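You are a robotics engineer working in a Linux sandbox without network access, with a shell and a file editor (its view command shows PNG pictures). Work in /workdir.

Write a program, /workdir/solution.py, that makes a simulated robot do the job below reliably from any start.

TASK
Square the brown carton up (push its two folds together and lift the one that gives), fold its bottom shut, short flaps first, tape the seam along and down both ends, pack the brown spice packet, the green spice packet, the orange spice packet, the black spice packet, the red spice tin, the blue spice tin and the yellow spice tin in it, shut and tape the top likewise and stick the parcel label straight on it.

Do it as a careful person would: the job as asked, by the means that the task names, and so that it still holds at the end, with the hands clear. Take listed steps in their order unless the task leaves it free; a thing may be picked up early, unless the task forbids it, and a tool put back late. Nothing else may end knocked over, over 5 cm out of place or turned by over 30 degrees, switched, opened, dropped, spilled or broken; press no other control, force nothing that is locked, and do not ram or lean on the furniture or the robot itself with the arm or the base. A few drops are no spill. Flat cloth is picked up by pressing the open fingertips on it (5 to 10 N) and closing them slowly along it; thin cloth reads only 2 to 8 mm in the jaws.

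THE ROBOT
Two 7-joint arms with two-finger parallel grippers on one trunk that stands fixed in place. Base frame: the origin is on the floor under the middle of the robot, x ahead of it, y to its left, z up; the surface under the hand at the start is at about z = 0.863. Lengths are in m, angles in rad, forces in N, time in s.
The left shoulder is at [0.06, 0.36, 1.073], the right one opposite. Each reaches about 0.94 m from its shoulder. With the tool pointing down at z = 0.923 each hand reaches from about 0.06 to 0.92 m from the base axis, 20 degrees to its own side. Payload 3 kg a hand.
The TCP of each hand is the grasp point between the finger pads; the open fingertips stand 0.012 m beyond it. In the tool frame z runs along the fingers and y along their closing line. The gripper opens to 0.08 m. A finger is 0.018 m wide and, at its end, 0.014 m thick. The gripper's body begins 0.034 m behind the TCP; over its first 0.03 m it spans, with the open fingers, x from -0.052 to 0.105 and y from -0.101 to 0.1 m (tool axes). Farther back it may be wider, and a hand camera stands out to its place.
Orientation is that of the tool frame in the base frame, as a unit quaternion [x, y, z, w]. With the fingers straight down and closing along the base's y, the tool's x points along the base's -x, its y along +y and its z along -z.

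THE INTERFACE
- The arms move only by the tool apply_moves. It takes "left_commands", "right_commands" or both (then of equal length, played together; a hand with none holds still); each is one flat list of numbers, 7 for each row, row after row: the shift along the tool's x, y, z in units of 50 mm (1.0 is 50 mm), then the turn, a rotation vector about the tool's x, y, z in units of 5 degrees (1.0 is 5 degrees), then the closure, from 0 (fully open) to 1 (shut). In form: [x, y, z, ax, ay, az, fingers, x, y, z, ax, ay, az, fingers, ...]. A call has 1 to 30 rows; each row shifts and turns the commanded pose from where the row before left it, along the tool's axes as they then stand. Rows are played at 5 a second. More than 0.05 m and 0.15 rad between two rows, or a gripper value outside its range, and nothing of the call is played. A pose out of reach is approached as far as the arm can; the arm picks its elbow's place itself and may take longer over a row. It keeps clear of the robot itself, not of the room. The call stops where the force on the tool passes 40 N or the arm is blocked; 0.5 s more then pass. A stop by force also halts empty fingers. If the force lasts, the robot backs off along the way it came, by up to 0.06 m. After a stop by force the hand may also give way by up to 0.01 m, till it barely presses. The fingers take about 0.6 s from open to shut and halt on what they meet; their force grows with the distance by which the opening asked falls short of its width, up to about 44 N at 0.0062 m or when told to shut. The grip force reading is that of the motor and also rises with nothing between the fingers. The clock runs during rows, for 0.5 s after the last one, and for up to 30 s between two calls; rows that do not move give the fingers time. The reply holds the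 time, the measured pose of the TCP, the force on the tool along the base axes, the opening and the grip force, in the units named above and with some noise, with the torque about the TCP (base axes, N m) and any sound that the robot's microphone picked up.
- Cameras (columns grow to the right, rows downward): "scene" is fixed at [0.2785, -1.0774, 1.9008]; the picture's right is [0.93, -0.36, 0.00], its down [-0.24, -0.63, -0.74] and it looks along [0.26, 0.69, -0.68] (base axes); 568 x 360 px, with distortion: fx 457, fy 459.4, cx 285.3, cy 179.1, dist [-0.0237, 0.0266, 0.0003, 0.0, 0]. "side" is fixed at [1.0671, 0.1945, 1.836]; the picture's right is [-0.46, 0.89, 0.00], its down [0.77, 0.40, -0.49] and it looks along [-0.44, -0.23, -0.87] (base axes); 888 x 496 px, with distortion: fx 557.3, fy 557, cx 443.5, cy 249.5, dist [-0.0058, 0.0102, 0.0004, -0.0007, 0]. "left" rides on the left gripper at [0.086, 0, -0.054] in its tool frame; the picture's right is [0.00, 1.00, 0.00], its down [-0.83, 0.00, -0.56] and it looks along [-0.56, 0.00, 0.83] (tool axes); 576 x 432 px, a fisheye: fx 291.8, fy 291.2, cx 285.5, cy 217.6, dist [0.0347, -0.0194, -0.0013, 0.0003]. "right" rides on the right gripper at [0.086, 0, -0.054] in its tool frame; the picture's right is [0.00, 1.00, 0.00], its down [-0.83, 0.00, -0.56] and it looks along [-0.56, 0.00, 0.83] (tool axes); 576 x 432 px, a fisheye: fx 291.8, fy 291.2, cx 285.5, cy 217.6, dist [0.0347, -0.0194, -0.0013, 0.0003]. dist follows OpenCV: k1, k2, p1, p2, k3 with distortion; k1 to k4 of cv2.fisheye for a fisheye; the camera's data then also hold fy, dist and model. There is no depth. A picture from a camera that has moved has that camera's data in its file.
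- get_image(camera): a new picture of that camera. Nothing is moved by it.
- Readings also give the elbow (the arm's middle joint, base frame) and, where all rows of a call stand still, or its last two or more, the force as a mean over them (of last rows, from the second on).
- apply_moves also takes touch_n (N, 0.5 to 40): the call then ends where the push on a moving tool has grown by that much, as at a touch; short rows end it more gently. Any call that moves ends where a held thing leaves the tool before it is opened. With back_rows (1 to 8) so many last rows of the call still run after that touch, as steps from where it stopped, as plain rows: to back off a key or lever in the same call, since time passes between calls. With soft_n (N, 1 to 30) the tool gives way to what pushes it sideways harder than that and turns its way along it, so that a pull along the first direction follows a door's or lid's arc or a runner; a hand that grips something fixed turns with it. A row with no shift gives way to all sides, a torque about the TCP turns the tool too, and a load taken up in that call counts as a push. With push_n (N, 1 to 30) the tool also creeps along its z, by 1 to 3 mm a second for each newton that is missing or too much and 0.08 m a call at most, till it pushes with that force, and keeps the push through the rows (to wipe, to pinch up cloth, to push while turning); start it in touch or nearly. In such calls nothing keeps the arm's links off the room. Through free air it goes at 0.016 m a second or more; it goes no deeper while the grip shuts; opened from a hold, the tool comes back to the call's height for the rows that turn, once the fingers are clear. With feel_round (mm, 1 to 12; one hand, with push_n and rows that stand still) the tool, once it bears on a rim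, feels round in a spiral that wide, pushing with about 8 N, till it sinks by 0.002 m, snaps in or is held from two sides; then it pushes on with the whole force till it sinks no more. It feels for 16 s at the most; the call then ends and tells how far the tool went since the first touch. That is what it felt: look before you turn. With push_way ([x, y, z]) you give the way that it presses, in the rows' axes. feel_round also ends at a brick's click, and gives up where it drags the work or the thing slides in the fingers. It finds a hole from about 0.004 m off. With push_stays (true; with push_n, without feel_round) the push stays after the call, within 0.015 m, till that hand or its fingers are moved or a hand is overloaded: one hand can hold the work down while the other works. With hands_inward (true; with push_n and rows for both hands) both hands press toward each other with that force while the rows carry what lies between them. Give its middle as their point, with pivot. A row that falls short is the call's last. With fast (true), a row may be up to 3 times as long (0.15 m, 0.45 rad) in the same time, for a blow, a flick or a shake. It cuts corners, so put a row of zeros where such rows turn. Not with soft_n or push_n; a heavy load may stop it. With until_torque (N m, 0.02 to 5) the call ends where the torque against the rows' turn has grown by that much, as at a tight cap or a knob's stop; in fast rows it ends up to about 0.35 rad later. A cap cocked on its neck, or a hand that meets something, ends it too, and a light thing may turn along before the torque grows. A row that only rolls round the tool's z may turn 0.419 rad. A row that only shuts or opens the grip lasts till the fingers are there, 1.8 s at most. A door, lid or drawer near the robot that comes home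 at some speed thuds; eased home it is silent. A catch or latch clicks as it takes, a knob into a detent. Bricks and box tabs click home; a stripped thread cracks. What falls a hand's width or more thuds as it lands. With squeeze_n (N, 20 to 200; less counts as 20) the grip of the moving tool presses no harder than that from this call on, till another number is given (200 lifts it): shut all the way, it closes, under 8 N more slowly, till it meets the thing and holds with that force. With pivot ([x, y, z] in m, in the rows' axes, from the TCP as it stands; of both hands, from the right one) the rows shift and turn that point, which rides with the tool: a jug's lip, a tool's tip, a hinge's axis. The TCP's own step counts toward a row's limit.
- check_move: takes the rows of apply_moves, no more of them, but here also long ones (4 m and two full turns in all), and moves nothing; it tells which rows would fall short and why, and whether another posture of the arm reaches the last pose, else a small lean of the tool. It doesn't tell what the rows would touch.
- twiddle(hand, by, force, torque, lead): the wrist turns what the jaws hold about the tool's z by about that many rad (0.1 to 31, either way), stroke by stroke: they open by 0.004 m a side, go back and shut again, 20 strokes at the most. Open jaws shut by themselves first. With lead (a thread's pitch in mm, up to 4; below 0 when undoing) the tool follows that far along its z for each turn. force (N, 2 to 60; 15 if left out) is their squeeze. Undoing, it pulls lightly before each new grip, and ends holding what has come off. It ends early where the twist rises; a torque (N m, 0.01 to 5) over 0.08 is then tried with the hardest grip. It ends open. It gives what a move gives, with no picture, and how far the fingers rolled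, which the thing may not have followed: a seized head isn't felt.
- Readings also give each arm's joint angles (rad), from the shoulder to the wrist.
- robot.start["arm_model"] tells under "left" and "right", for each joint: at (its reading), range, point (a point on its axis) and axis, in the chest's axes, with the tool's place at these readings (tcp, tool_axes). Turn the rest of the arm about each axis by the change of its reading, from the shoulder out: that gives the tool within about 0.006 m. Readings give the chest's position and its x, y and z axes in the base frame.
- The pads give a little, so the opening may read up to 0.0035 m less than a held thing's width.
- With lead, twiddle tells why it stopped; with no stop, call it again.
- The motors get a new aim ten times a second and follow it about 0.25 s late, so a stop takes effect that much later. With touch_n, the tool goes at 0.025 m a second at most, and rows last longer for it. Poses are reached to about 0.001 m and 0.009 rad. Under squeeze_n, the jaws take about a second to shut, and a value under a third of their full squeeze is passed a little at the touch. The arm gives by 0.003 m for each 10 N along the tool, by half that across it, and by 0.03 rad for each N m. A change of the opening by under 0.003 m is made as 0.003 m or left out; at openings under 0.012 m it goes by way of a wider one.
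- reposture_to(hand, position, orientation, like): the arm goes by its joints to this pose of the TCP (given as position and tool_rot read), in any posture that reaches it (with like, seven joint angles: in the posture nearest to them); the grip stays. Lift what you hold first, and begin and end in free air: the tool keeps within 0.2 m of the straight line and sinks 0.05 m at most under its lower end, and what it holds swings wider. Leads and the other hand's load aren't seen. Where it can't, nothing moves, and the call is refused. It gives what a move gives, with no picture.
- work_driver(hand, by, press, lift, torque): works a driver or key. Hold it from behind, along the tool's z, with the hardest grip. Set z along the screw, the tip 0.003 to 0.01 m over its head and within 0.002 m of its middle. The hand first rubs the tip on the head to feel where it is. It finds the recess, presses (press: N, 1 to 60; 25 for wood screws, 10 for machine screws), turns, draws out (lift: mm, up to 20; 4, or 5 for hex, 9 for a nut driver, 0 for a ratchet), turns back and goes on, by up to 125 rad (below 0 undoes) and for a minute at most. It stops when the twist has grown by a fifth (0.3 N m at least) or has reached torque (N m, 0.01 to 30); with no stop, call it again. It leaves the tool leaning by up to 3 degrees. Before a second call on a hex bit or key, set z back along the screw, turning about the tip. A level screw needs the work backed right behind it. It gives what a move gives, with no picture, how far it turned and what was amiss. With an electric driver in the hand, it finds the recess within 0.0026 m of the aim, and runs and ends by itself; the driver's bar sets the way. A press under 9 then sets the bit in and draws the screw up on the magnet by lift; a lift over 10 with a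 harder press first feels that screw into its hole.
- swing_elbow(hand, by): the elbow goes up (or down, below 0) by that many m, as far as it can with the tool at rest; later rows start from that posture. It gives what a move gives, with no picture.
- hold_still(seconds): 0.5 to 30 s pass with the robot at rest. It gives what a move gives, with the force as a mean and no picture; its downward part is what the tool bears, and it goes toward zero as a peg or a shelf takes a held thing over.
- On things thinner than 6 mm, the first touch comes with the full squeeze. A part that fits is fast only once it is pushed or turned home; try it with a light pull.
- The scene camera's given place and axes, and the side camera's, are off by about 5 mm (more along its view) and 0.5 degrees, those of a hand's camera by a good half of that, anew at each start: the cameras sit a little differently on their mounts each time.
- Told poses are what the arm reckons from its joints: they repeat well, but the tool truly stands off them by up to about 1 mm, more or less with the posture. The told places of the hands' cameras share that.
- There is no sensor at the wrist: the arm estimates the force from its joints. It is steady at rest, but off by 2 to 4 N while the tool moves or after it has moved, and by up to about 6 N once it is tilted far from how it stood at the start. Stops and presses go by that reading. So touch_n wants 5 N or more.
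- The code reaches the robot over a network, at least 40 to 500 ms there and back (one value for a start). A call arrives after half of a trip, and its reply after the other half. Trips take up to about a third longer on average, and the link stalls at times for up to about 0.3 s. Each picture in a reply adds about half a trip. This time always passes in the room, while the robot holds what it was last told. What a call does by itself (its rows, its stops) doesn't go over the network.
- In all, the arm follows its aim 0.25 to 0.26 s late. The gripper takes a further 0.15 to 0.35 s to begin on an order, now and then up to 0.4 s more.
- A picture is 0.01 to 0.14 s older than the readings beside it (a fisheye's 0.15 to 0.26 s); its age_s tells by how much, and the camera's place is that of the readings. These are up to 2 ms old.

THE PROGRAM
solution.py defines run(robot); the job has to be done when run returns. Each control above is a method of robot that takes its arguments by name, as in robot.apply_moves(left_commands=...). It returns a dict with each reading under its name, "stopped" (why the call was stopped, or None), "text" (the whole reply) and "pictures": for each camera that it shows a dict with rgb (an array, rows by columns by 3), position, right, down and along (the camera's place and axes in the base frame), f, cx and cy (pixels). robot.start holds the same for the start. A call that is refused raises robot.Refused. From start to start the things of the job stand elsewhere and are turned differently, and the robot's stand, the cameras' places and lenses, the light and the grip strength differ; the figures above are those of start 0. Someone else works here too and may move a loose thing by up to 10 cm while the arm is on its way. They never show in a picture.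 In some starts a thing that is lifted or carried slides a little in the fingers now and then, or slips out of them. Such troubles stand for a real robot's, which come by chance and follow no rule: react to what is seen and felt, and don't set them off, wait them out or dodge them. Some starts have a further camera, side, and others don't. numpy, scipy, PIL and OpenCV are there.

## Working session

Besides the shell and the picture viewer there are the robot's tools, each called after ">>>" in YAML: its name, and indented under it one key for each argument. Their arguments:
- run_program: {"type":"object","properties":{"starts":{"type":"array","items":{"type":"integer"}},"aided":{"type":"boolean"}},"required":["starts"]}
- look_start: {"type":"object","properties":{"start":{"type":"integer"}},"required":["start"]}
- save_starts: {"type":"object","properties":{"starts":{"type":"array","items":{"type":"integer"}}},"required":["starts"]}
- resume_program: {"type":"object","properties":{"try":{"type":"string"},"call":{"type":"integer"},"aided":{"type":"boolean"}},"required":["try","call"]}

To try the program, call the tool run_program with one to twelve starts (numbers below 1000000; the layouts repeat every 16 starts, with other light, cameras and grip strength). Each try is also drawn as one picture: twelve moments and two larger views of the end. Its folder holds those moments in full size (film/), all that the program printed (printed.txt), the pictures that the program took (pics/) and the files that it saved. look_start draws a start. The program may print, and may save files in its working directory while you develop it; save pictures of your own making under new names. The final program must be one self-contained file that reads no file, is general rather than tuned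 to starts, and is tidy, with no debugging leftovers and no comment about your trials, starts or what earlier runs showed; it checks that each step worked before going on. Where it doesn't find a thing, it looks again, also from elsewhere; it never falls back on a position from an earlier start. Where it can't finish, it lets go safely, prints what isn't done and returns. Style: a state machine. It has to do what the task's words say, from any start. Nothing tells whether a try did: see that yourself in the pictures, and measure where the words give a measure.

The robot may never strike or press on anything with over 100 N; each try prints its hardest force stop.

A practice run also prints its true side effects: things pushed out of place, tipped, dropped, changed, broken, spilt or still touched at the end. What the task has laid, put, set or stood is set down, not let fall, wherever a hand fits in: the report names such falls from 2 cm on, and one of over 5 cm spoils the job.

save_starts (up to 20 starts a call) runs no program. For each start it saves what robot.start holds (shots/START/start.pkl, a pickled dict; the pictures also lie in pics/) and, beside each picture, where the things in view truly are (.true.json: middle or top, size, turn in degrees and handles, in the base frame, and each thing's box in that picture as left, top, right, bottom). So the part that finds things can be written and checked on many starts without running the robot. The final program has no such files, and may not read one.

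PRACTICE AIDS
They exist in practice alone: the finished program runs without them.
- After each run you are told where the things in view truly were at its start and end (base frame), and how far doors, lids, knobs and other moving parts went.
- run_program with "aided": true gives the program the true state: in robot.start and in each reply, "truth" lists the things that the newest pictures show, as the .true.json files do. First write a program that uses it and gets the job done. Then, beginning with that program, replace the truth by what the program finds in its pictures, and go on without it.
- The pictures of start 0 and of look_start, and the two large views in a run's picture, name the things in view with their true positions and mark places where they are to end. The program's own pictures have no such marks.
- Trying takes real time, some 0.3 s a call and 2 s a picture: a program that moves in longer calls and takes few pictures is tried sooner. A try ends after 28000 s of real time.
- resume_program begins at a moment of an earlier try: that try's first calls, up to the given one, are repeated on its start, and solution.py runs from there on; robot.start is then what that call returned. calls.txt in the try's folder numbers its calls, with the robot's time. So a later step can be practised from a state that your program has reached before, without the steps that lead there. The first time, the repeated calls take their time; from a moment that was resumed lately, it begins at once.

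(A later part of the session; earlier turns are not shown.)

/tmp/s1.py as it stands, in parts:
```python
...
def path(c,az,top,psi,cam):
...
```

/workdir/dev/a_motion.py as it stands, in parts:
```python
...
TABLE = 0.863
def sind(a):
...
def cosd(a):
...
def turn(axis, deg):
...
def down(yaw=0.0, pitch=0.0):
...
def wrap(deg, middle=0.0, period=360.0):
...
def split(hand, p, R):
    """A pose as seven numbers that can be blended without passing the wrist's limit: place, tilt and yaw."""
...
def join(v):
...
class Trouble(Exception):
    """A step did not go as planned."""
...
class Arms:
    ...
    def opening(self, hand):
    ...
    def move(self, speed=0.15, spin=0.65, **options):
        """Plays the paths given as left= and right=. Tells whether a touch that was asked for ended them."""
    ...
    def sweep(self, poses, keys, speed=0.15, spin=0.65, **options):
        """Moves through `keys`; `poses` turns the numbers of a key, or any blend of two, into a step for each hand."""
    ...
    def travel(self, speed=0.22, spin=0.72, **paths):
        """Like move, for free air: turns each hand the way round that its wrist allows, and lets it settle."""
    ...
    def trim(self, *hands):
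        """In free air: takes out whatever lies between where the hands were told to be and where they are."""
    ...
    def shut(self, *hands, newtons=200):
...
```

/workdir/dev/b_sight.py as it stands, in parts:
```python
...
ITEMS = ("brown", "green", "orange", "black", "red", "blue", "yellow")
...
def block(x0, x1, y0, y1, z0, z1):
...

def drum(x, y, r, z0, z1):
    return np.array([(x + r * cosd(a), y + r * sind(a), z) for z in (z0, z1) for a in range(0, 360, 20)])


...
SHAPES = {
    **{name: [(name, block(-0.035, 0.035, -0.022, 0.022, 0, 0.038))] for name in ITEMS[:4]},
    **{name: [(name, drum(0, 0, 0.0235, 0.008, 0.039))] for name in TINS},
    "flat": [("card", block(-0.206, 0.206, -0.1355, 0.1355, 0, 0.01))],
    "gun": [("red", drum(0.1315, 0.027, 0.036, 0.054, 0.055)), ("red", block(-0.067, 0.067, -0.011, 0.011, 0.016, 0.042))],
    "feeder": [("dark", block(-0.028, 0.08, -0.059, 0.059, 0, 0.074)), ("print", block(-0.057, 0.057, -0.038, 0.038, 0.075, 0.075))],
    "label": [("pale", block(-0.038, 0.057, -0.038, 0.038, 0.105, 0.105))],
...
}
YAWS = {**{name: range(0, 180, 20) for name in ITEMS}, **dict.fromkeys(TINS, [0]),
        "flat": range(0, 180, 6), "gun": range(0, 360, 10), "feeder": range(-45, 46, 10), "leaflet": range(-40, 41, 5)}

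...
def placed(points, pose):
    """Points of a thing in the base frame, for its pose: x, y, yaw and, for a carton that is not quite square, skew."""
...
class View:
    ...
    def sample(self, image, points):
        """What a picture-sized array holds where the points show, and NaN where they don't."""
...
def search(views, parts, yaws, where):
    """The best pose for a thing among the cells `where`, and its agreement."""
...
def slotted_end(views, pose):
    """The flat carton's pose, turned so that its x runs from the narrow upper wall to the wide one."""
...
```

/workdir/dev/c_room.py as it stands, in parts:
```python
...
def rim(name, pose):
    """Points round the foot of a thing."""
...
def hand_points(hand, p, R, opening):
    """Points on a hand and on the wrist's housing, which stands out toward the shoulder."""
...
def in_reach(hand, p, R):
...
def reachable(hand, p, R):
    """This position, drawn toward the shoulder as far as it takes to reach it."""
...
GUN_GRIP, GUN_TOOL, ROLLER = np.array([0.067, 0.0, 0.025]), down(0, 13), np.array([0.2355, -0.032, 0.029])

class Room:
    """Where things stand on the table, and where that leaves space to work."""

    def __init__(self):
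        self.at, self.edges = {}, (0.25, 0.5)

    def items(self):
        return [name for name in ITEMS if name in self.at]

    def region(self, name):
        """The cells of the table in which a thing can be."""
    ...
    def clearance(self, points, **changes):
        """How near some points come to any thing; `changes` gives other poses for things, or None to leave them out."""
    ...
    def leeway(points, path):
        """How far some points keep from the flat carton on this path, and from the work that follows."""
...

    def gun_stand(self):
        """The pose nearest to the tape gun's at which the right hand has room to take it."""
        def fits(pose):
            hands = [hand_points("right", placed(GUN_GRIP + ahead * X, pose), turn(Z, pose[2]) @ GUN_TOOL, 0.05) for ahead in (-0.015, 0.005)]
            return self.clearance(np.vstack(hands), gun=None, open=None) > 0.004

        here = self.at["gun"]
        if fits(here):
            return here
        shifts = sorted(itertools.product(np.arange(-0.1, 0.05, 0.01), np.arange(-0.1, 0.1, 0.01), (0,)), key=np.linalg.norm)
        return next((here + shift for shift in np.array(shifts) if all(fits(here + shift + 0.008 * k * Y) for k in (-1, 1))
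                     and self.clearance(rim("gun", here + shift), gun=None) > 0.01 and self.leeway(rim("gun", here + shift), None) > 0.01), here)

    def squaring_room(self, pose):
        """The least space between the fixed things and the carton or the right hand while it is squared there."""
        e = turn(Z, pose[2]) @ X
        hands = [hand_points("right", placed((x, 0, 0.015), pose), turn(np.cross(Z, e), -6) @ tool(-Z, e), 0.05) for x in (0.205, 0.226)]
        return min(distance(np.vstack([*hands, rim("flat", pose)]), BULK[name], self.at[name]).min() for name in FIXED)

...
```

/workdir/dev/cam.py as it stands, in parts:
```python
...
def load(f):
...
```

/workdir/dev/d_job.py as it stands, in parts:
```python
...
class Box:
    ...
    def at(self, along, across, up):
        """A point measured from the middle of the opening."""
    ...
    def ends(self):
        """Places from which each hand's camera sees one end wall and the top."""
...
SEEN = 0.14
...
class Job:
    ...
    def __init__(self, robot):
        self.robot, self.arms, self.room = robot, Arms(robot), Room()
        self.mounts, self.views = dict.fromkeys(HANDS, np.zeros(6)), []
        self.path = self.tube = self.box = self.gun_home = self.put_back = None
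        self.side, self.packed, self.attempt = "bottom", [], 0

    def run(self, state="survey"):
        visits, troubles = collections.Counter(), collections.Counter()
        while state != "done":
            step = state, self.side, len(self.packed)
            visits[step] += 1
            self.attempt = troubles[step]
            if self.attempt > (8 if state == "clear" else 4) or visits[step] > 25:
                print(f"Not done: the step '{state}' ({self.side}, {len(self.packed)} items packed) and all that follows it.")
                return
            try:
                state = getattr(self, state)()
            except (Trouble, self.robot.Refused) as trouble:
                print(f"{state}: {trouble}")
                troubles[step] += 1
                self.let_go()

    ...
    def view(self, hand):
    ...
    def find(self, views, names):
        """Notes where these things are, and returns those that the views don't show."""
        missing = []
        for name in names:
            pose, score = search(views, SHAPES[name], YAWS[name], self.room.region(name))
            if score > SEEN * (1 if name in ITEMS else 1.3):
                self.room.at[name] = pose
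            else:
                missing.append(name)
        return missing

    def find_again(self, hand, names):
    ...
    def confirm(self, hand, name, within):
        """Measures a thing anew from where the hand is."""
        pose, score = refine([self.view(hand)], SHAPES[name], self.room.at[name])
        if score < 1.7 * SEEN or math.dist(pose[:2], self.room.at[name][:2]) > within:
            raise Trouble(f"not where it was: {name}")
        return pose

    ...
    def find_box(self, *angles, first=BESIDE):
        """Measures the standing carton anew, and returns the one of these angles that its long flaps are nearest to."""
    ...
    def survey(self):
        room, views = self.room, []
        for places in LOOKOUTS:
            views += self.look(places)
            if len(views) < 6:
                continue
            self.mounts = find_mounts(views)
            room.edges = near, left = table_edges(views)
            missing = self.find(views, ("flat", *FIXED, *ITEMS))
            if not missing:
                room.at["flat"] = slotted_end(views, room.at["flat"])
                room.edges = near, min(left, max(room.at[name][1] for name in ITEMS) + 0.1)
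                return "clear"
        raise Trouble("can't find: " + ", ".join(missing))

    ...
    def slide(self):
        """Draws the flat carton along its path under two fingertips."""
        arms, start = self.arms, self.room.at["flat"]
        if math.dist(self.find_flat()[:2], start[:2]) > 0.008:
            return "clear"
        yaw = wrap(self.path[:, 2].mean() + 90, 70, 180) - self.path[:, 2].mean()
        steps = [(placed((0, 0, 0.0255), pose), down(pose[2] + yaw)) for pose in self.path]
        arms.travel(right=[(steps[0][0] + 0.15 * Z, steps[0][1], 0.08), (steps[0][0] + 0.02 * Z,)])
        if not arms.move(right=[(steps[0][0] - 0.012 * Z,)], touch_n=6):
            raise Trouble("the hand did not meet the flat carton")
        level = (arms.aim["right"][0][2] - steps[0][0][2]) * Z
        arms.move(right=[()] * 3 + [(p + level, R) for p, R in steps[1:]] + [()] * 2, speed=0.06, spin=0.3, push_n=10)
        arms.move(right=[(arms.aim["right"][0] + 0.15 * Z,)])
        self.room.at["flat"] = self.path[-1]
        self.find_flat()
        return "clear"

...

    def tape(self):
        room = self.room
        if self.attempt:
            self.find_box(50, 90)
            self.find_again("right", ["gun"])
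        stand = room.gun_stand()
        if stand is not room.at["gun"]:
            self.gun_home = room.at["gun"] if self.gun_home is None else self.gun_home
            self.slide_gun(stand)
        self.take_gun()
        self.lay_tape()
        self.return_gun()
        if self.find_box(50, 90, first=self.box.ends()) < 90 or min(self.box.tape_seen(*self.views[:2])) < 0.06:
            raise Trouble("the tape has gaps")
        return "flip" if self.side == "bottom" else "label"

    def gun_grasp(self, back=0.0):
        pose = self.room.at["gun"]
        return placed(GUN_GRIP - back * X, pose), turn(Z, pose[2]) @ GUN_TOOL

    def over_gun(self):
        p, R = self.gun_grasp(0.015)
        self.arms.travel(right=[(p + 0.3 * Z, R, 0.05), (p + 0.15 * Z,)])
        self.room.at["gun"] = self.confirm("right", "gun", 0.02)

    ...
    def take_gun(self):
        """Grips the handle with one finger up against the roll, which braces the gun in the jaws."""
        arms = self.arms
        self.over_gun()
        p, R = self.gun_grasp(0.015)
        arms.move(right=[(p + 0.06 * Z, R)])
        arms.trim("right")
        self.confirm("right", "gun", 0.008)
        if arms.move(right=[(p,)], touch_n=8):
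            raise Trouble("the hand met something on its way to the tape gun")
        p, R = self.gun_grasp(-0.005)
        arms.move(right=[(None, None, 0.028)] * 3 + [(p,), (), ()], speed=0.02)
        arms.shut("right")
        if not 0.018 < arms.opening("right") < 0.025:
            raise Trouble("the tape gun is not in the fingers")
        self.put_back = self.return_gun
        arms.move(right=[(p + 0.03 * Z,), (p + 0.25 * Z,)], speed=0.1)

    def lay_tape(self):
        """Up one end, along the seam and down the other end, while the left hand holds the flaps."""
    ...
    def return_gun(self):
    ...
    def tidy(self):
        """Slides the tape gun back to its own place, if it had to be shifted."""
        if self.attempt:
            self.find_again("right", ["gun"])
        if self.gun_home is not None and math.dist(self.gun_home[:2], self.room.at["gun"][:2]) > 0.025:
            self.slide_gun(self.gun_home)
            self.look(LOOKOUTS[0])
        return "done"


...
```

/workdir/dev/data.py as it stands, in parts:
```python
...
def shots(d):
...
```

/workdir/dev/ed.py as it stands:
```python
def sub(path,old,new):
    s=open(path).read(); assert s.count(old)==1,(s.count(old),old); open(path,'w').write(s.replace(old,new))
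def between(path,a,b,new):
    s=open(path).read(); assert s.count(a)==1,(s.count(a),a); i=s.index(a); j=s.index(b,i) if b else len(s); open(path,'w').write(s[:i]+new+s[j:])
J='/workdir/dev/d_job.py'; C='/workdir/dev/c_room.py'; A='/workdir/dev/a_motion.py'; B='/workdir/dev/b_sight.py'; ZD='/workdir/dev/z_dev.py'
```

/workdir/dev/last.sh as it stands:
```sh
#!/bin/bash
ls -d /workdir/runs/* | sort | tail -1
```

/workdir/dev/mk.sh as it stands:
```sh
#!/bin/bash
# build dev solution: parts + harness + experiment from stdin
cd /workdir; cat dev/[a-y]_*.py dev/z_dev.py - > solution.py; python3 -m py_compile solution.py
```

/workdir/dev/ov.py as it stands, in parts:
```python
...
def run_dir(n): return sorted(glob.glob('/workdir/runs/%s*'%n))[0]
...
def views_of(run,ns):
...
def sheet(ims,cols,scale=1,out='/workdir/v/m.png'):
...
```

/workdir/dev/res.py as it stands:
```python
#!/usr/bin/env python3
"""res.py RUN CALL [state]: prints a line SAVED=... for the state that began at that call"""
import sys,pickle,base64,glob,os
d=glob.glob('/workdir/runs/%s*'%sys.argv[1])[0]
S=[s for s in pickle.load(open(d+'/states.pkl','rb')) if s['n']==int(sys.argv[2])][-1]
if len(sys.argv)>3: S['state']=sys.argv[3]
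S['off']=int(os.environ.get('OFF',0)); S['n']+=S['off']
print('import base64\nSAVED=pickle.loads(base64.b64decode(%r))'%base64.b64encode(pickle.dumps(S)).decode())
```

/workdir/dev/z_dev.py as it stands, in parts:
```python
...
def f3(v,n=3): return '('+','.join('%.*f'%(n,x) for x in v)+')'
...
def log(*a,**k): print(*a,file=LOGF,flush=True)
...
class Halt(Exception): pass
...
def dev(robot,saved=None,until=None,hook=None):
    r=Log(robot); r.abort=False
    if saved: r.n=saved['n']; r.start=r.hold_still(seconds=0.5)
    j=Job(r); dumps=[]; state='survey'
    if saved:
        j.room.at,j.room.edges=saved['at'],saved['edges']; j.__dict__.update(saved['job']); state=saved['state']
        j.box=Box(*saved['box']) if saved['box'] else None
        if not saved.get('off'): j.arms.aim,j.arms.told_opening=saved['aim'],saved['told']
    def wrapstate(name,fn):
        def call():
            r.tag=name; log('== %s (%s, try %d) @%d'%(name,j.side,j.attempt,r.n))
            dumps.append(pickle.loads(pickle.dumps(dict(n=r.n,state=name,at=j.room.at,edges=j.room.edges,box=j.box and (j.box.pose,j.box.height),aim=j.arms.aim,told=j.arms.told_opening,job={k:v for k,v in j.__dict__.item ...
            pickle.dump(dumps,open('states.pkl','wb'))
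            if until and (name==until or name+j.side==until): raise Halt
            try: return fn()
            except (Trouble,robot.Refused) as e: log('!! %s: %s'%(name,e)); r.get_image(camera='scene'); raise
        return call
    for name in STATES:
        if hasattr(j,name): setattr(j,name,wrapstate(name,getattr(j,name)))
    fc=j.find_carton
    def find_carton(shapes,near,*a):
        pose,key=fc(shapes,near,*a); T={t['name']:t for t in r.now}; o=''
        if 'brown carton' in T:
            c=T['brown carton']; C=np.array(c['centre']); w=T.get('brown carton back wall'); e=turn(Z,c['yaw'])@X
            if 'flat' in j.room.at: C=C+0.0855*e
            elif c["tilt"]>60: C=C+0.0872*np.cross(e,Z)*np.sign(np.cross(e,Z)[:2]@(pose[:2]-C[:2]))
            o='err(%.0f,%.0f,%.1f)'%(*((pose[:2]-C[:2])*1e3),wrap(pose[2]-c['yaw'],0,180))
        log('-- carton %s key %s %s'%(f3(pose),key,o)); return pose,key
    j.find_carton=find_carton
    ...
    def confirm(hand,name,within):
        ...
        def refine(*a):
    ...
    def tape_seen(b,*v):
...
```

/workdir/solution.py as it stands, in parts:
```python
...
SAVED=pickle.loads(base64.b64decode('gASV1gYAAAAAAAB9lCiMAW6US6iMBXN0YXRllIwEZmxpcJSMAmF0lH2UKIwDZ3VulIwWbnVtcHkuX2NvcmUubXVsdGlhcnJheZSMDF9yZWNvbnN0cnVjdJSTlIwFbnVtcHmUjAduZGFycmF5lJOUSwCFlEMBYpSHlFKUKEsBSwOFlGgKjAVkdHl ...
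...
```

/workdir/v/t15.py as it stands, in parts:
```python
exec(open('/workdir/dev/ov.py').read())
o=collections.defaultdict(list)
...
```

```bash
cd /workdir && W=220 T=1 dev/lg.sh 074 | sed 's/ [a-z]*[fw]=[-0-9.]*//g; s/ o0.0[0-9]*//g'
```

```text
#169 hold_still t457 L(0.3816,0.1486,1.1806) F(-0.6,2.0,-0.4) R(0.6986,-0.1089,1.1882) F(-1.2,1.5,0.3) C(0.534,-0.070,0.999) y-3 t90  
== flip (bottom, try 0) @169
#170  t459 L(0.5505,0.1845,1.1372) F(-1.6,-0.7,-0.1) R(0.5300,-0.1518,1.1459) F(-1.2,1.6,-0.5) C(0.534,-0.070,0.999) y-3 t90  
#171  t462 L(0.5468,0.1338,0.9960) F(-1.2,5.4,2.5) R(0.5325,-0.1008,1.0047) F(-1.7,4.9,1.9) C(0.534,-0.070,0.999) y-3 t90  
#172  t464 L(0.5485,0.1342,1.0021) F(-1.5,5.5,2.4) R(0.5349,-0.1008,1.0023) F(-1.9,4.6,0.2) C(0.534,-0.070,0.999) y-3 t90  
#173  t466 L(0.5480,0.1188,0.9922) F(-1.0,12.5,2.2) R(0.5363,-0.0859,0.9923) F(-1.5,-4.2,2.1) C(0.535,-0.070,0.999) y-3 t90  
#174  t468 L(0.5481,0.1173,1.0519) F(-0.5,14.4,1.4) R(0.5364,-0.0843,1.0522) F(-1.0,-4.0,0.0) C(0.535,-0.070,1.062) y-3 t90  
#175  t475 L(0.5478,0.1023,1.0518) F(0.9,15.7,1.9) R(0.5358,-0.0990,1.0515) F(-1.7,-4.8,-0.3) C(0.541,-0.085,1.044) y176 t90  
#176  t476 L(0.5472,0.1010,1.0516) F(-0.7,15.3,2.1) R(0.5359,-0.1001,1.0521) F(-4.4,-4.7,1.0) C(0.538,-0.086,1.043) y177 t90  
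#177  t480 L(0.5459,0.1033,0.9431) F(0.1,13.7,3.1) R(0.5347,-0.1016,0.9432) F(-2.3,-4.4,0.9) C(0.538,-0.086,0.931) y177 t90  
#178  t482 L(0.5464,0.1025,0.9286) F(-1.8,12.6,4.8) R(0.5349,-0.1021,0.9285) F(-1.6,-4.1,3.2) C(0.538,-0.086,0.916) y177 t90  
#179  t486 L(0.5487,0.1940,1.1535) F(-0.9,0.6,0.1) R(0.5260,-0.1892,1.1535) F(-2.0,1.0,0.8) C(0.537,-0.086,0.915) y177 t90 
#180  t492 L(0.5326,0.2095,1.3122) F(-1.5,0.8,-0.9) R(0.5314,-0.2110,1.3117) F(-0.9,3.9,-0.8) C(0.537,-0.086,0.915) y177 t90 
#183 reposture_to t495 L(0.5303,0.2103,1.3116) F(-1.5,0.6,-0.7) J(0.09,-0.23,0.06,1.75,0.39,1.56,-1.42) C(0.537,-0.086,0.915) y177 t90 
-- carton (0.540,0.002,176.568,1.271) key 0 err(-1,1,-0.4)
== place (top, try 0) @183
#184  t500 L(0.4015,0.0081,1.0827) F(-1.9,0.8,-1.7) R(0.6627,-0.0059,1.0825) F(-0.3,1.4,0.8) C(0.537,-0.086,0.915) y177 t90  left SHORT: row 17 (row 17: the arm wo
#185  t501 L(0.4018,0.0084,1.0829) F(-2.5,0.3,-1.5) R(0.6626,-0.0062,1.0811) F(-0.8,1.3,0.1) C(0.537,-0.086,0.915) y177 t90  left SHORT: row 1 (row 1: the arm woul
#186  t504 L(0.4024,0.0087,1.0330) F(-1.2,-0.8,0.5) R(0.6622,-0.0059,1.0310) F(-1.0,0.4,-1.0) C(0.537,-0.086,0.915) y177 t90  
#187  t506 L(0.4052,0.0092,1.0338) F(7.3,0.2,-0.1) R(0.6597,-0.0048,1.0312) F(-8.3,0.3,0.1) C(0.529,-0.083,0.916) y176 t90  
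#188  t511 L(0.4082,0.0228,1.0337) F(6.3,-2.3,-0.8) R(0.6141,-0.1224,1.0314) F(-9.4,4.0,1.4) C(0.462,-0.119,0.916) y144 t90  
#189  t515 L(0.4060,0.0229,1.0834) F(-0.9,0.2,-2.2) R(0.6175,-0.1243,1.0816) F(-1.0,2.0,-0.7) C(0.463,-0.119,0.915) y143 t90  
#190  t518 L(0.5136,0.2107,1.3131) F(-0.9,0.3,-0.5) R(0.5303,-0.2108,1.3122) F(-2.1,2.2,0.6) C(0.463,-0.119,0.915) y143 t90  
-- carton (0.515,-0.049,142.882,0.730) key 0 err(-1,1,-0.1)
== pack (top, try 0) @192
== end @192
```

```bash
cd /workdir && grep -m1 "^#184" runs/074*/log.txt | sed 's/.*left hand/left hand/' | cut -c1-330; python3 - <<'E'
import glob,re,collections
C=collections.Counter()
for f in glob.glob('/workdir/runs/072*/log.txt'):
    st=''
    for l in open(f):
        if l.startswith('=='): st=l.split()[1]+l.split()[2][1:4]
        for m in re.finditer(r'(left|right) hand out of reach[^(]*\(row \d+: ([^;)]*)',l):
            if 'swing' not in l: C[st,m.group(1),m.group(2)[:60]]+=1
for k,v in sorted(C.items()): print(v,*k)
E
grep -E '^(==|!!|--)' runs/072_start22/log.txt | sed 's/ (\(bottom\|top\), try 0)//; s/^== //; s/-- carton//' | tr '\n' ';' | cut -c1-1300
```

```text
left hand out of reach, approached as far as the arm can: row 17 (row 17: the arm would meet the other arm; short by 0.017 m and 0.0 rad)
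3 placetop left the arm would meet the other arm
11 tapebot right joint 5, 6 at its end (1 is at the shoulder
survey @0;clear @9;clear @19;clear @29;!! clear: not where it was: red;clear (bottom, try 1) @39;clear (bottom, try 1) @53;slide @60; (0.551,-0.113,-167.253) key 0 err(-1,-2,0.7); (0.586,-0.050,-144.197) key 0 err(-0,-0,-0.2);clear (bottom, try 1) @71;clear (bottom, try 1) @88;slide @94; (0.586,-0.049,-144.250) key 0 err(0,-0,-0.2); (0.596,-0.003,-113.932) key 0 err(1,0,0.1);clear (bottom, try 1) @104;clear (bottom, try 1) @121;slide @129; (0.596,-0.004,-113.925) key 0 err(1,-1,0.1); (0.597,-0.001,-112.667) key 0 err(-0,0,-0.7);clear (bottom, try 1) @139;slide @146; (0.596,-0.003,-112.483) key 0 err(-1,-1,-0.5); (0.597,-0.002,-111.670) key 0 err(1,-1,0.3);clear (bottom, try 1) @156;slide @162; (0.597,-0.002,-111.720) key 0 err(1,-0,0.3); (0.597,-0.000,-111.730) key 0 err(1,-1,0.3);clear (bottom, try 1) @172;slide @179; (0.597,0.001,-111.787) key 0 err(1,-0,0.2); (0.597,-0.001,-110.819) key 0 err(0,-1,0.2);clear (bottom, try 1) @189;slide @196; (0.596,-0.002,-110.850) key 0 err(-0,-2,0.1); (0.597,-0.001,-110.727) key 0 err(0,-1,0.3);clear (bottom, try 1) @206;slide @212; (0.597,-0.001,-110.704) key 0 err(0,-1,0.3); (0.597,-0.001,-109.676) key 0 err(0,-3,0.3);clear (bottom, try 1) @222;slide @228; (0.597,-0.001,-109.811) key 0 err(0,-3,0.2); (0.597,-0.000,-109.204) key 0 err(-1,-2,
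```

```bash
cd /workdir && python3 - <<'E'
exec(open('dev/ed.py').read())
sub(J,'''        visits, troubles = collections.Counter(), collections.Counter()
        while state != "done":
            step = state, self.side, len(self.packed)
            visits[step] += 1
            self.attempt = troubles[step]
            if self.attempt > (8 if state == "clear" else 4) or visits[step] > 25:
''','''        visits = collections.Counter()
        while state != "done":
            step = state, self.side, len(self.packed)
            visits[step] += 1
            if self.attempt > 5 or visits[step] > 30:
''')
sub(J,'''                state = getattr(self, state)()
''','''                state, self.attempt = getattr(self, state)(), 0
''')
sub(J,'''                troubles[step] += 1
''','''                self.attempt += 1
''')
sub(J,'''        """Draws the flat carton along its path under two fingertips."""''','''        """Draws the flat carton along its path under two fingertips. Small circles on the way let it turn with them."""''')
sub(J,'''        yaw = wrap(self.path[:, 2].mean() + 90, 70, 180) - self.path[:, 2].mean()
        steps = [(placed((0, 0, 0.0255), pose), down(pose[2] + yaw)) for pose in self.path]
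''','''        yaw = wrap(self.path[:, 2].mean() + 90, 70, 180) - self.path[:, 2].mean()
        poses = np.vstack([self.path[0], *(np.linspace(a, b, 2 + int(max(abs(b - a) / [0.007, 0.007, 1.5])))[1:] for a, b in zip(self.path, self.path[1:]))])
        circles = [min(0.007, 0.002 * i, 0.002 * (len(poses) - 1 - i)) * turn(Z, 72 * i) @ X for i in range(len(poses))]
        steps = [(placed((0, 0, 0.0255), pose) + circle, down(pose[2] + yaw)) for pose, circle in zip(poses, circles)]
''')
sub(J,'''speed=0.06, spin=0.3, push_n=10)''','''speed=0.1, push_n=10)''')
E
(dev/res.py 072_start22 60; echo "def run(robot): dev(robot,SAVED,until='square')") | dev/mk.sh
cat > v/t13.py <<'E'
exec(open('/workdir/dev/ov.py').read())
def top(run,n,pose,z):
    v,=views_of(run,[n]); v.hidden[:]=False
    xs=np.arange(-0.09,0.27,0.0006); ys=np.arange(0.1,-0.1,-0.0006)
    P=placed(np.stack(np.broadcast_arrays(xs[None,:],ys[:,None],z),-1),pose)
    im=np.dstack([np.nan_to_num(v.sample(np.float32(v.picture['rgb'][...,c]),P)) for c in range(3)]).astype(np.uint8).copy()
    for x in np.arange(-0.08,0.27,0.02): u=int((x+0.09)/0.0006); cv2.line(im,(u,0),(u,8),(0,0,0)); cv2.putText(im,'%d'%round(x*100),(u-6,20),0,0.35,(0,0,0))
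    for y in np.arange(-0.08,0.1,0.02): u=int((0.1-y)/0.0006); cv2.line(im,(0,u),(8,u),(0,0,0)); cv2.putText(im,'%d'%round(y*100),(10,u+4),0,0.35,(0,0,0))
    return im
S=pickle.load(open(run_dir('072_start24')+'/states.pkl','rb'))
pose=S[-1]['at']['gun']; home=S[2]['at']['gun']
sheet([top('072_start24',118,pose,0.055),top('072_start24',120,pose,0.055),top('072_start24',118,pose,0.042),top('072_start24',99,home,0.055)],2,1)
import data
print([t for t in [s for s in data.shots(run_dir('072_start24')) if s['n']==118][0]['truth'] if 'gun' in t['name']])
E
python3 v/t13.py
```

```text
[{'name': 'red tape gun', 'centre': [0.632, -0.458, 0.89], 'size': [0.307, 0.125, 0.058], 'yaw': 57.0, 'tilt': 176, 'foot_top_z': [0.85, 0.931], 'handles': [[0.567, -0.527, 0.884]]}]
```

>>> resume_program:
  try: "072_start22"
  call: 60
  aided: true

```text
start 22: the program ran to its end; ended at 196 s after 34 calls; force stops 0; side effects: none; picture: runs/075_start22/film.png
truly, at the start (base frame, m): brown carton middle [0.635, -0.093, 0.865], turned -168.0 degrees; spice packet middle [0.708, 0.224, 0.882], turned -28.0 degrees; brown carton inside top [0.626, -0.049, 0.951], turned -168.0 degrees; spice packet middle [0.566, 0.284, 0.882], turned 103.0 degrees; spice packet middle [0.859, 0.293, 0.882], turned -109.0 degrees; spice packet middle [0.709, 0.306, 0.882], turned -5.0 degrees; spice tin middle [0.523, 0.146, 0.882], turned 130.0 degrees; spice tin middle [0.701, 0.403, 0.882], turned -22.0 degrees; spice tin middle [0.463, 0.252, 0.882], turned -148.0 degrees; parcel label middle [0.7, -0.567, 0.938], turned -86.0 degrees; brown carton left top flap middle [0.688, -0.173, 0.872], turned to 0.0 degrees (shut 90.0, open 0.0); brown carton front top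 flap middle [0.655, -0.185, 0.865], turned to 0.0 degrees (shut 90.0, open 0.0); brown carton left wall middle [0.67, -0.085, 0.872], turned to 2.0 degrees (shut 90.0, open 0.0); brown carton back top flap middle [0.489, -0.22, 0.875], turned to 0.0 degrees (shut 90.0, open 0.0); brown carton back wall middle [0.469, -0.128, 0.875], turned to 178.0 degrees (shut 90.0, open 0.0); brown carton left bottom flap middle [0.651, 0.003, 0.872], turned to 0.0 degrees (shut 90.0, open 0.0)
truly, at the end (base frame, m): brown carton middle [0.612, 0.064, 0.865], turned -105.0 degrees; spice packet middle [0.598, 0.408, 0.882], turned -90.0 degrees; brown carton inside top [0.569, 0.076, 0.951], turned -105.0 degrees; spice packet middle [0.566, 0.284, 0.882], turned 103.0 degrees; spice packet middle [0.497, 0.408, 0.882], turned -90.0 degrees; spice packet middle [0.709, 0.306, 0.882], turned -5.0 degrees; spice tin middle [0.379, 0.185, 0.882], turned 124.0 degrees; spice tin middle [0.701, 0.403, 0.882], turned -22.0 degrees; spice tin middle [0.463, 0.252, 0.882], turned -148.0 degrees; parcel label middle [0.7, -0.567, 0.938], turned -86.0 degrees; brown carton right wall middle [0.558, -0.134, 0.868], turned to 2.0 degrees (shut 90.0, open 0.0); brown carton back wall middle [0.567, -0.1, 0.875], turned to 178.0 degrees (shut 90.0, open 0.0); brown carton left bottom flap middle [0.534, 0.121, 0.872], turned to 0.0 degrees (shut 90.0, open 0.0); red tape gun middle [0.585, -0.377, 0.892], turned 15.0 degrees
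truly, parts that move: brown carton left top flap turns from 90 (shut) to 0 (open) degrees: 0 at the start, 0 to 0 on the way, 0 at the end; brown carton front top flap turns from 90 (shut) to 0 (open) degrees: 0 at the start, 0 to 0 on the way, 0 at the end; brown carton left wall turns from 90 (shut) to 0 (open) degrees: 2 at the start, 2 to 2 on the way, 2 at the end; brown carton back top flap turns from 90 (shut) to 0 (open) degrees: 0 at the start, 0 to 0 on the way, 0 at the end; brown carton back wall turns from 90 (shut) to 0 (open) degrees: 178 at the start, 178 to 178 on the way, 178 at the end; brown carton left bottom flap turns from 90 (shut) to 0 (open) degrees: 0 at the start, 0 to 0 on the way, 0 at the end; brown carton front bottom flap turns from 90 (shut) to 0 (open) degrees: 0 at the start, 0 to 0 on the way, 0 at the end; brown carton back bottom flap turns from 90 (shut) to 0 (open) degrees: 0 at the start, 0 to 0 on the way, 0 at the end
```

View /workdir/v/m.png

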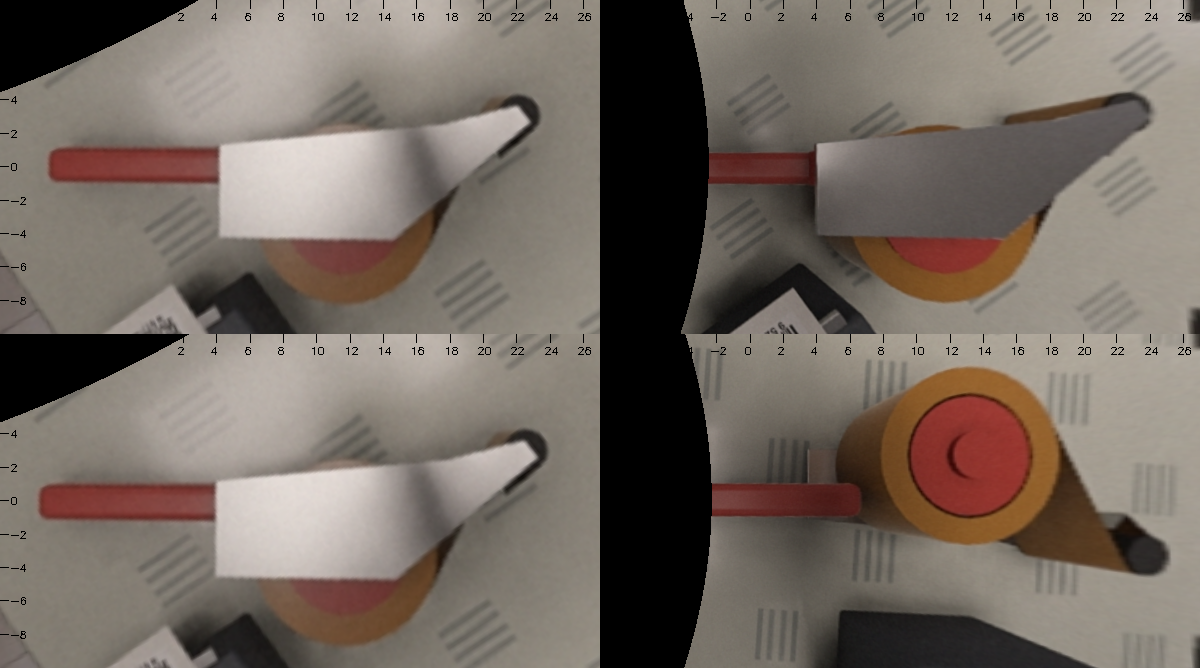

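```bash
cd /workdir && grep -E '^(==|!!|--)' runs/075*/log.txt | sed 's/ (\(bottom\|top\), try 0)//; s/^== //; s/-- carton//' | tr '\n' ';' | cut -c1-1300;  python3 -c "
import pickle,glob
for s in pickle.load(open(glob.glob('/workdir/runs/075*/states.pkl')[0],'rb')):
    if s['state']=='slide': print(s['job']['path'][[0,-1]].round(3).tolist())"
```

```text
slide @61; (0.551,-0.112,-167.362) key 0 err(-1,-1,0.6); (0.589,-0.040,-128.037) key 0 err(0,-1,-0.0);clear @73;slide @73; (0.589,-0.040,-128.084) key 0 err(0,-1,-0.1); (0.587,-0.025,-109.093) key 0 err(0,-2,-0.1);clear @84;slide @84; (0.587,-0.025,-109.049) key 0 err(0,-1,-0.0); (0.589,-0.020,-105.326) key 0 err(-1,-2,-0.3);clear @94;square @94;end @94;
[[0.552, -0.11, -168.521], [0.59, -0.02, -103.0]]
[[0.589, -0.04, -128.037], [0.59, -0.02, -103.0]]
[[0.587, -0.025, -109.093], [0.59, -0.02, -103.0]]
```

```bash
cd /workdir
python3 - <<'E'
import glob,re,pickle,sys
sys.path.insert(0,'/workdir/dev')
for d in sorted(glob.glob('/workdir/runs/0[4-7]*')):
    try: L=open(d+'/log.txt').read().split('\n'); S=pickle.load(open(d+'/shots.pkl','rb'))
    except Exception: continue
    for i,l in enumerate(L):
        if 'left the tool' in l and l.startswith('#') and ' L(' in l:
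            n=int(l.split()[0][1:]); prev=[x for x in L[i-5:i] if x.startswith('#') and ' L(' in x][-2:]
            print(d[14:],' '.join(' '.join(x.split()[1:3]) for x in prev+[l]),'thud' in l)
            odd={(t['name'],tuple(t['centre']),t['tilt'],t['yaw']) for s in S if n<s['n']<n+14 for t in s['truth'] or [] if 'spice' in t['name'] and (t.get('tilt',0)>5 or abs(t['centre'][2]-0.882)>0.001)}
            print('    ',odd)
E
```

```text
043_start16 t66 L(0.4425,0.2540,0.8998) t68 L(0.4425,0.2545,0.9008) t71 L(0.4417,0.2455,1.1503) TrueTraceback (most recent call last):
  File "<stdin>", line 10, in <module>
KeyError: 'n'
```

```bash
cd /workdir && python3 - <<'E'
import glob,re,pickle,sys
for d in sorted(glob.glob('/workdir/runs/0[4-7]*')):
    try: L=open(d+'/log.txt').read().split('\n'); S=pickle.load(open(d+'/shots.pkl','rb'))
    except Exception: continue
    for i,l in enumerate(L):
        if 'left the tool' in l and l.startswith('#') and ' L(' in l:
            n=int(l.split()[0][1:]); prev=[x for x in L[i-5:i] if x.startswith('#') and ' L(' in x][-2:]
            print(d[14:],n,' '.join(' '.join(x.split()[1:3]) for x in prev+[l]),'thud' in l)
            odd={(t['name'],tuple(t['centre']),t.get('tilt'),t['yaw']) for s in S if n<s.get('n',0)<n+14 for t in s['truth'] or [] if 'spice' in t['name'] and (t.get('tilt',0)>5 or abs(t['centre'][2]-0.882)>0.001)}
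            if odd: print('    ',odd)
E
grep -A22 "^!! pack" runs/072_start19/log.txt | grep -E "^(==|--|\.\.|!!)"; grep -A42 "^!! clear" runs/072_start19/log.txt | grep -E "^(==|--|\.\.|!!)"
```

```text
043_start16 43 t66 L(0.4425,0.2540,0.8998) t68 L(0.4425,0.2545,0.9008) t71 L(0.4417,0.2455,1.1503) True
044_start19 38 t59 L(0.6254,0.2700,0.9017) t61 L(0.6254,0.2700,0.9018) t64 L(0.6248,0.1729,1.1519) True
044_start19 65 t118 L(0.4814,0.2791,0.9015) t121 L(0.4815,0.2791,0.9016) t123 L(0.4818,0.2799,1.0359) False
044_start24 65 t121 L(0.6908,0.4107,0.9022) t124 L(0.6903,0.4108,0.9020) t125 L(0.6898,0.4105,1.0015) False
072_start19 37 t79 L(0.6247,0.2716,0.8894) t81 L(0.6247,0.2717,0.8895) t83 L(0.6244,0.2712,0.9555) False
072_start19 337 t755 L(0.4766,0.2902,0.8893) t757 L(0.4760,0.2900,0.9694) t761 L(0.5195,0.0789,1.1129) True
     {('spice packet', (0.479, 0.036, 0.889), 0, 38.0), ('spice packet', (0.622, -0.072, 0.889), 0, 68.0)}
!! pack: the held thing has slipped out
== pack (top, try 1) @342
-- carton (0.525,-0.053,141.788,0.416) key 0 err(0,0,-0.2)
.. orange moved (-1,-0,-1) score 0.64
.. orange moved (-1,3,1) score 0.58
!! clear: the held thing has slipped out
== clear (bottom, try 1) @45
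.. blue moved (-1,2,6) score 0.58
.. blue moved (2,-3,19) score 0.58
== clear (bottom, try 1) @59
== slide (bottom, try 0) @67
-- carton (0.479,-0.096,-159.537) key 0 err(0,-2,0.5)
```

```bash
cd /workdir && python3 - <<'E'
exec(open('dev/ed.py').read())
sub(J,'[0.007, 0.007, 1.5]','[0.007, 0.007, 1]')
sub(B,'''    "feeder": [("dark",''','''    "gun upside down": [("red", np.minimum(drum(0.1315, -0.027, 0.036, 0.054, 0.055), [1, -0.043, 1])[[*range(12, 16), *range(30, 34)]]),
                        ("red", block(-0.067, 0.052, -0.011, 0.011, 0.01, 0.036))],
    "feeder": [("dark",''')
sub(B,'''np.minimum(drum(0.1315, -0.027, 0.036, 0.054, 0.055), [1, -0.043, 1])[[*range(12, 16), *range(30, 34)]]''','''drum(0.1315, -0.027, 0.036, 0.054, 0.055, range(210, 331, 20))''')
sub(B,'''def drum(x, y, r, z0, z1):
    return np.array([(x + r * cosd(a), y + r * sind(a), z) for z in (z0, z1) for a in range(0, 360, 20)])''','''def drum(x, y, r, z0, z1, arc=range(0, 360, 20)):
    return np.array([(x + r * cosd(a), y + r * sind(a), z) for z in (z0, z1) for a in arc])''')
sub(B,'''"gun": range(0, 360, 10), ''','''"gun": range(0, 360, 10), ''')
sub(B,'''YAWS = {**{name''','''FALLEN = {"gun": ["gun upside down"]}
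YAWS = {**{name''')
sub(J,'''            pose, score = search(views, SHAPES[name], YAWS[name], self.room.region(name))
            if score > SEEN * (1 if name in ITEMS else 1.3):
                self.room.at[name] = pose
''','''            forms = [name, *FALLEN.get(name, ())] if name in self.lifted else [name]
            pose, score, form = max(((*search(views, SHAPES[form], YAWS[name], self.room.region(name)), form) for form in forms), key=lambda fit: fit[1])
            if score > SEEN * (1 if name in ITEMS else 1.3):
                self.room.at[name], self.room.form[name] = pose, form
''')
sub(J,'''refine([self.view(hand)], SHAPES[name], self.room.at[name])''','''refine([self.view(hand)], SHAPES[self.room.form[name]], self.room.at[name])''')
sub(C,'''self.at, self.edges = {}, (0.25, 0.5)''','''self.at, self.form, self.edges = {}, {}, (0.25, 0.5)''')
sub(J,'''self.side, self.packed, self.attempt = "bottom", [], 0''','''self.side, self.packed, self.lifted, self.attempt = "bottom", [], set(), 0''')
sub(J,'''                room.at["flat"] = slotted_end(views, room.at["flat"])
''','''                room.at["flat"], self.gun_home = slotted_end(views, room.at["flat"]), room.at["gun"]
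''')
between(C,'    def gun_stand(self):','    def squaring_room','''    def can_take_gun(self, pose):
        hands = [hand_points("right", placed(GUN_GRIP + ahead * X, pose), turn(Z, pose[2]) @ GUN_TOOL, 0.05) for ahead in (-0.015, 0.005)]
        return self.clearance(np.vstack(hands), gun=None, open=None) > 0.004

    def gun_stand(self, home):
        """The pose nearest to the tape gun's own at which the right hand has room to take it."""
        shifts = sorted(itertools.product(np.arange(-0.1, 0.05, 0.01), np.arange(-0.1, 0.1, 0.01), (0,)), key=np.linalg.norm)
        return next((pose for pose in home + shifts if all(self.can_take_gun(pose + 0.008 * k * Y) for k in (-1, 1))
                     and self.clearance(rim("gun", pose), gun=None) > 0.005 and self.leeway(rim("gun", pose), None) > 0), home)

    def gun_slide(self, goal):
        """The right hand's poses for sliding the tape gun there by its handle. Wide turns are made in the open."""
        start = self.at["gun"]
        yaws = np.linspace(start[2], wrap(goal[2], start[2]), 8)
        turning = [gun_in_the_open(yaw) for yaw in yaws] if np.ptp(yaws) > 25 else []
        poses, best = [start, *turning, (*goal[:2], yaws[-1])], (-np.inf, None)
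        for x, twist in itertools.product((0.055, 0.035, 0, -0.04) if self.form["gun"] == "gun" else (0.035, 0, -0.04), (0, 180)):
            steps = [(placed((x, 0, 0.047 if self.form["gun"] == "gun" else 0.04), pose), down(pose[2] + twist)) for pose in poses]
            space = min(self.clearance(hand_points("right", *step, 0.05), gun=None) for step in steps)
            reach = np.cumprod([in_reach("right", *step) for step in steps])
            best = max(best, (min(space, 0.004) + 0.01 * reach.mean() + reach[0] + x / 100, steps[:max(reach.sum(), 1)]), key=lambda b: b[0])
        return best[1]

''')
sub(C,'''class Room:''','''def gun_in_the_open(yaw):
    """The tape gun's pose in the middle of the free space between the carton and the label's feeder."""
    return np.array([0.49 - 0.09 * cosd(yaw), -0.3 - 0.09 * sind(yaw), yaw])


class Room:''')
between(J,'    def tape(self):','    def gun_grasp(self','''    def tape(self):
        if self.attempt:
            self.find_box(50, 90)
        self.bring_gun(self.room.gun_stand(self.gun_home), self.room.can_take_gun)
        if not (self.attempt and self.taped()):
            self.take_gun()
            self.lay_tape()
            self.return_gun()
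            if not self.taped():
                raise Trouble("the tape has gaps")
        return "flip" if self.side == "bottom" else "label"

    def taped(self):
        return self.find_box(50, 90, first=self.box.ends()) == 90 and min(self.box.tape_seen(*self.views[:2])) > 0.06

''')
between(J,'    def over_gun(self):','        self.confirm("right", "gun", 0.008)','''    def bring_gun(self, goal, fits=lambda pose: True):
        """Sees to it that the tape gun lies near that pose, the right way up."""
        for _ in range(6):
            self.find_again("right", ["gun"])
            pose, upright = self.room.at["gun"], self.room.form["gun"] == "gun"
            wanted = goal if upright else gun_in_the_open(180 * round(pose[2] / 180))
            if math.dist(pose[:2], wanted[:2]) > 0.025 or abs(wrap(pose[2] - wanted[2])) > 12 or (upright and not fits(pose)):
                self.slide_gun(wanted)
            elif upright:
                return
            else:
                self.turn_gun_over()
        raise Trouble("can't get the tape gun to its place")

    def grip_handle(self, p, R, newtons):
        arms = self.arms
        arms.travel(right=[(reachable("right", np.array([*p[:2], TABLE + 0.3]), R), R, 0.05), (p + 0.1 * Z,), (p + 0.04 * Z,)])
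        arms.trim("right")
        if arms.move(right=[(p,)], touch_n=8):
            raise Trouble("the hand met something on its way to the tape gun")
        arms.shut("right", newtons=newtons)
        if arms.opening("right") < 0.015:
            raise Trouble("the tape gun is not in the fingers")

    def slide_gun(self, goal):
        """Shifts the gun by the top of its handle, with the hand's body high enough to pass over the label's feeder."""
        steps = self.room.gun_slide(goal)
        self.grip_handle(*steps[0], 200)
        self.arms.move(right=steps, speed=0.04, spin=0.3)
        self.arms.move(right=[(None, None, 0.05)] * 3 + [(steps[-1][0] + 0.2 * Z,)])

    def turn_gun_over(self):
        """Lets the gun hang from the end of its handle, and lays it down to the other side."""
        arms, pose = self.arms, self.room.at["gun"]
        p, (x, y, _) = placed((-0.047, 0, 0.022), pose), gun_in_the_open(0)

        def hanging(ahead, height, pitch):
            return {"right": (np.array([x - 0.047 + ahead, y, TABLE + height]), down(0, pitch))}

        self.grip_handle(p, down(pose[2] + 180), 20)
        arms.move(right=[(p + 0.31 * Z,)], speed=0.08)
        arms.travel(right=[hanging(0.3, 0.33, 0)["right"]], speed=0.12, spin=0.5)
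        arms.sweep(hanging, [(0.3, 0.33, 0), (0.28, 0.32, 40), (0.21, 0.28, 40), (0.13, 0.23, 30), (0.05, 0.14, 15), (0.01, 0.06, 0), (0, 0.031, 0)], speed=0.06, spin=0.4)
        arms.move(right=[(None, None, 0.05)] * 3 + [hanging(0, 0.25, 0)["right"]])

    def take_gun(self):
        """Grips the handle with one finger up against the roll, which braces the gun in the jaws."""
        arms, (p, R) = self.arms, self.gun_grasp(0.015)
        arms.travel(right=[(p + 0.3 * Z, R, 0.05), (p + 0.15 * Z,)])
        self.room.at["gun"] = self.confirm("right", "gun", 0.02)
        p, R = self.gun_grasp(0.015)
        arms.move(right=[(p + 0.06 * Z, R)])
        arms.trim("right")
''')
sub(J,'''        self.put_back = self.return_gun
''','''        self.put_back = self.return_gun
        self.lifted.add("gun")
''')
between(J,'''        """Slides the tape gun back to its own place''','''        return "done"''','''        """Slides the tape gun back to its own place, if it had to be shifted."""
        self.bring_gun(self.gun_home)
''')
sub(ZD,'''j.room.at,j.room.edges=saved['at'],saved['edges'];''','''j.room.at,j.room.edges=saved['at'],saved['edges']; j.room.form={**{k:k for k in SHAPES},**saved.get('form',{})};''')
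sub(ZD,'''at=j.room.at,edges''','''at=j.room.at,form=j.room.form,edges''')
sub(ZD,'''    fc=j.find_carton
''','''    fd=j.find
    def find(views,names):
        m=fd(views,names); log('.. found',*['%s%s'%(j.room.form[n],f3(j.room.at[n])) for n in names if n not in m and (n in j.lifted or len(names)==1)],'missing' if m else '',*m); return m
    j.find=find
    fc=j.find_carton
''')
E
python3 - <<'E'
exec(open('/workdir/dev/ov.py').read())
vs=views_of('072_start24',[116,118]); room=Room(); S=pickle.load(open(run_dir('072_start24')+'/states.pkl','rb')); room.at=S[-1]['at']; room.edges=S[-1]['edges']; print(room.edges)
for f in ('gun','gun upside down'): print(f,search(vs,SHAPES[f],YAWS['gun'],room.region('gun')))
vs=views_of('072_start19',[n for n in range(518,528) if n in {s['n'] for s in data.shots(run_dir('072_start19'))}][2:4])
for f in ('gun','gun upside down'): print(f,search(vs,SHAPES[f],YAWS['gun'],room.region('gun')))
import time
for d in sorted(glob.glob('/workdir/runs/072*')):
    S=pickle.load(open(d+'/states.pkl','rb')); s=[s for s in S if s['state']=='tape'][0]; room.at=s['at']; home=S[1]['at']['gun']; t=time.time()
    print(d[-2:],home.round(3),(room.gun_stand(home)-home).round(3),room.can_take_gun(home),'%.1fs'%(time.time()-t))
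E
(dev/res.py 072_start24 111; cat <<'E'
def hook(j,r):
    j.gun_home=np.array([0.574,-0.4295,5.7]); j.lifted={'gun'}; j.attempt=1
def run(robot): dev(robot,SAVED,until='flip',hook=hook)
E
) | dev/mk.sh
```

```text
(np.float64(0.23000000000000007), np.float64(0.4980000000000012))
gun (array([ 0.57250151, -0.51386396, 57.3119305 ]), np.float64(0.19671624898910522))
gun upside down (array([ 0.56504441, -0.52848694, 57.78828581]), np.float64(0.4969066381454468))
gun (array([ 0.53063498, -0.35537382, 37.95179382]), np.float64(0.6302660703659058))
gun upside down (array([  0.53600204,  -0.35188913, 217.85623269]), np.float64(0.34901633858680725))
16 [ 0.641 -0.421  4.786] [-0.02  0.05  0.  ] False 0.1s
17 [ 0.463 -0.523  2.891] [-0. -0.  0.] True 0.0s
19 [ 0.517 -0.373 11.282] [ 0. -0.  0.] True 0.0s
21 [ 0.474 -0.437  1.457] [-0.    0.01  0.  ] True 0.0s
22 [ 0.497 -0.417 14.565] [-0. -0.  0.] True 0.0s
24 [ 0.574 -0.43   5.784] [0.   0.01 0.  ] True 0.0s
27 [ 0.49  -0.383  4.594] [-0. -0.  0.] True 0.0s
30 [ 0.682 -0.472 -3.174] [0.   0.04 0.  ] False 0.0s
```

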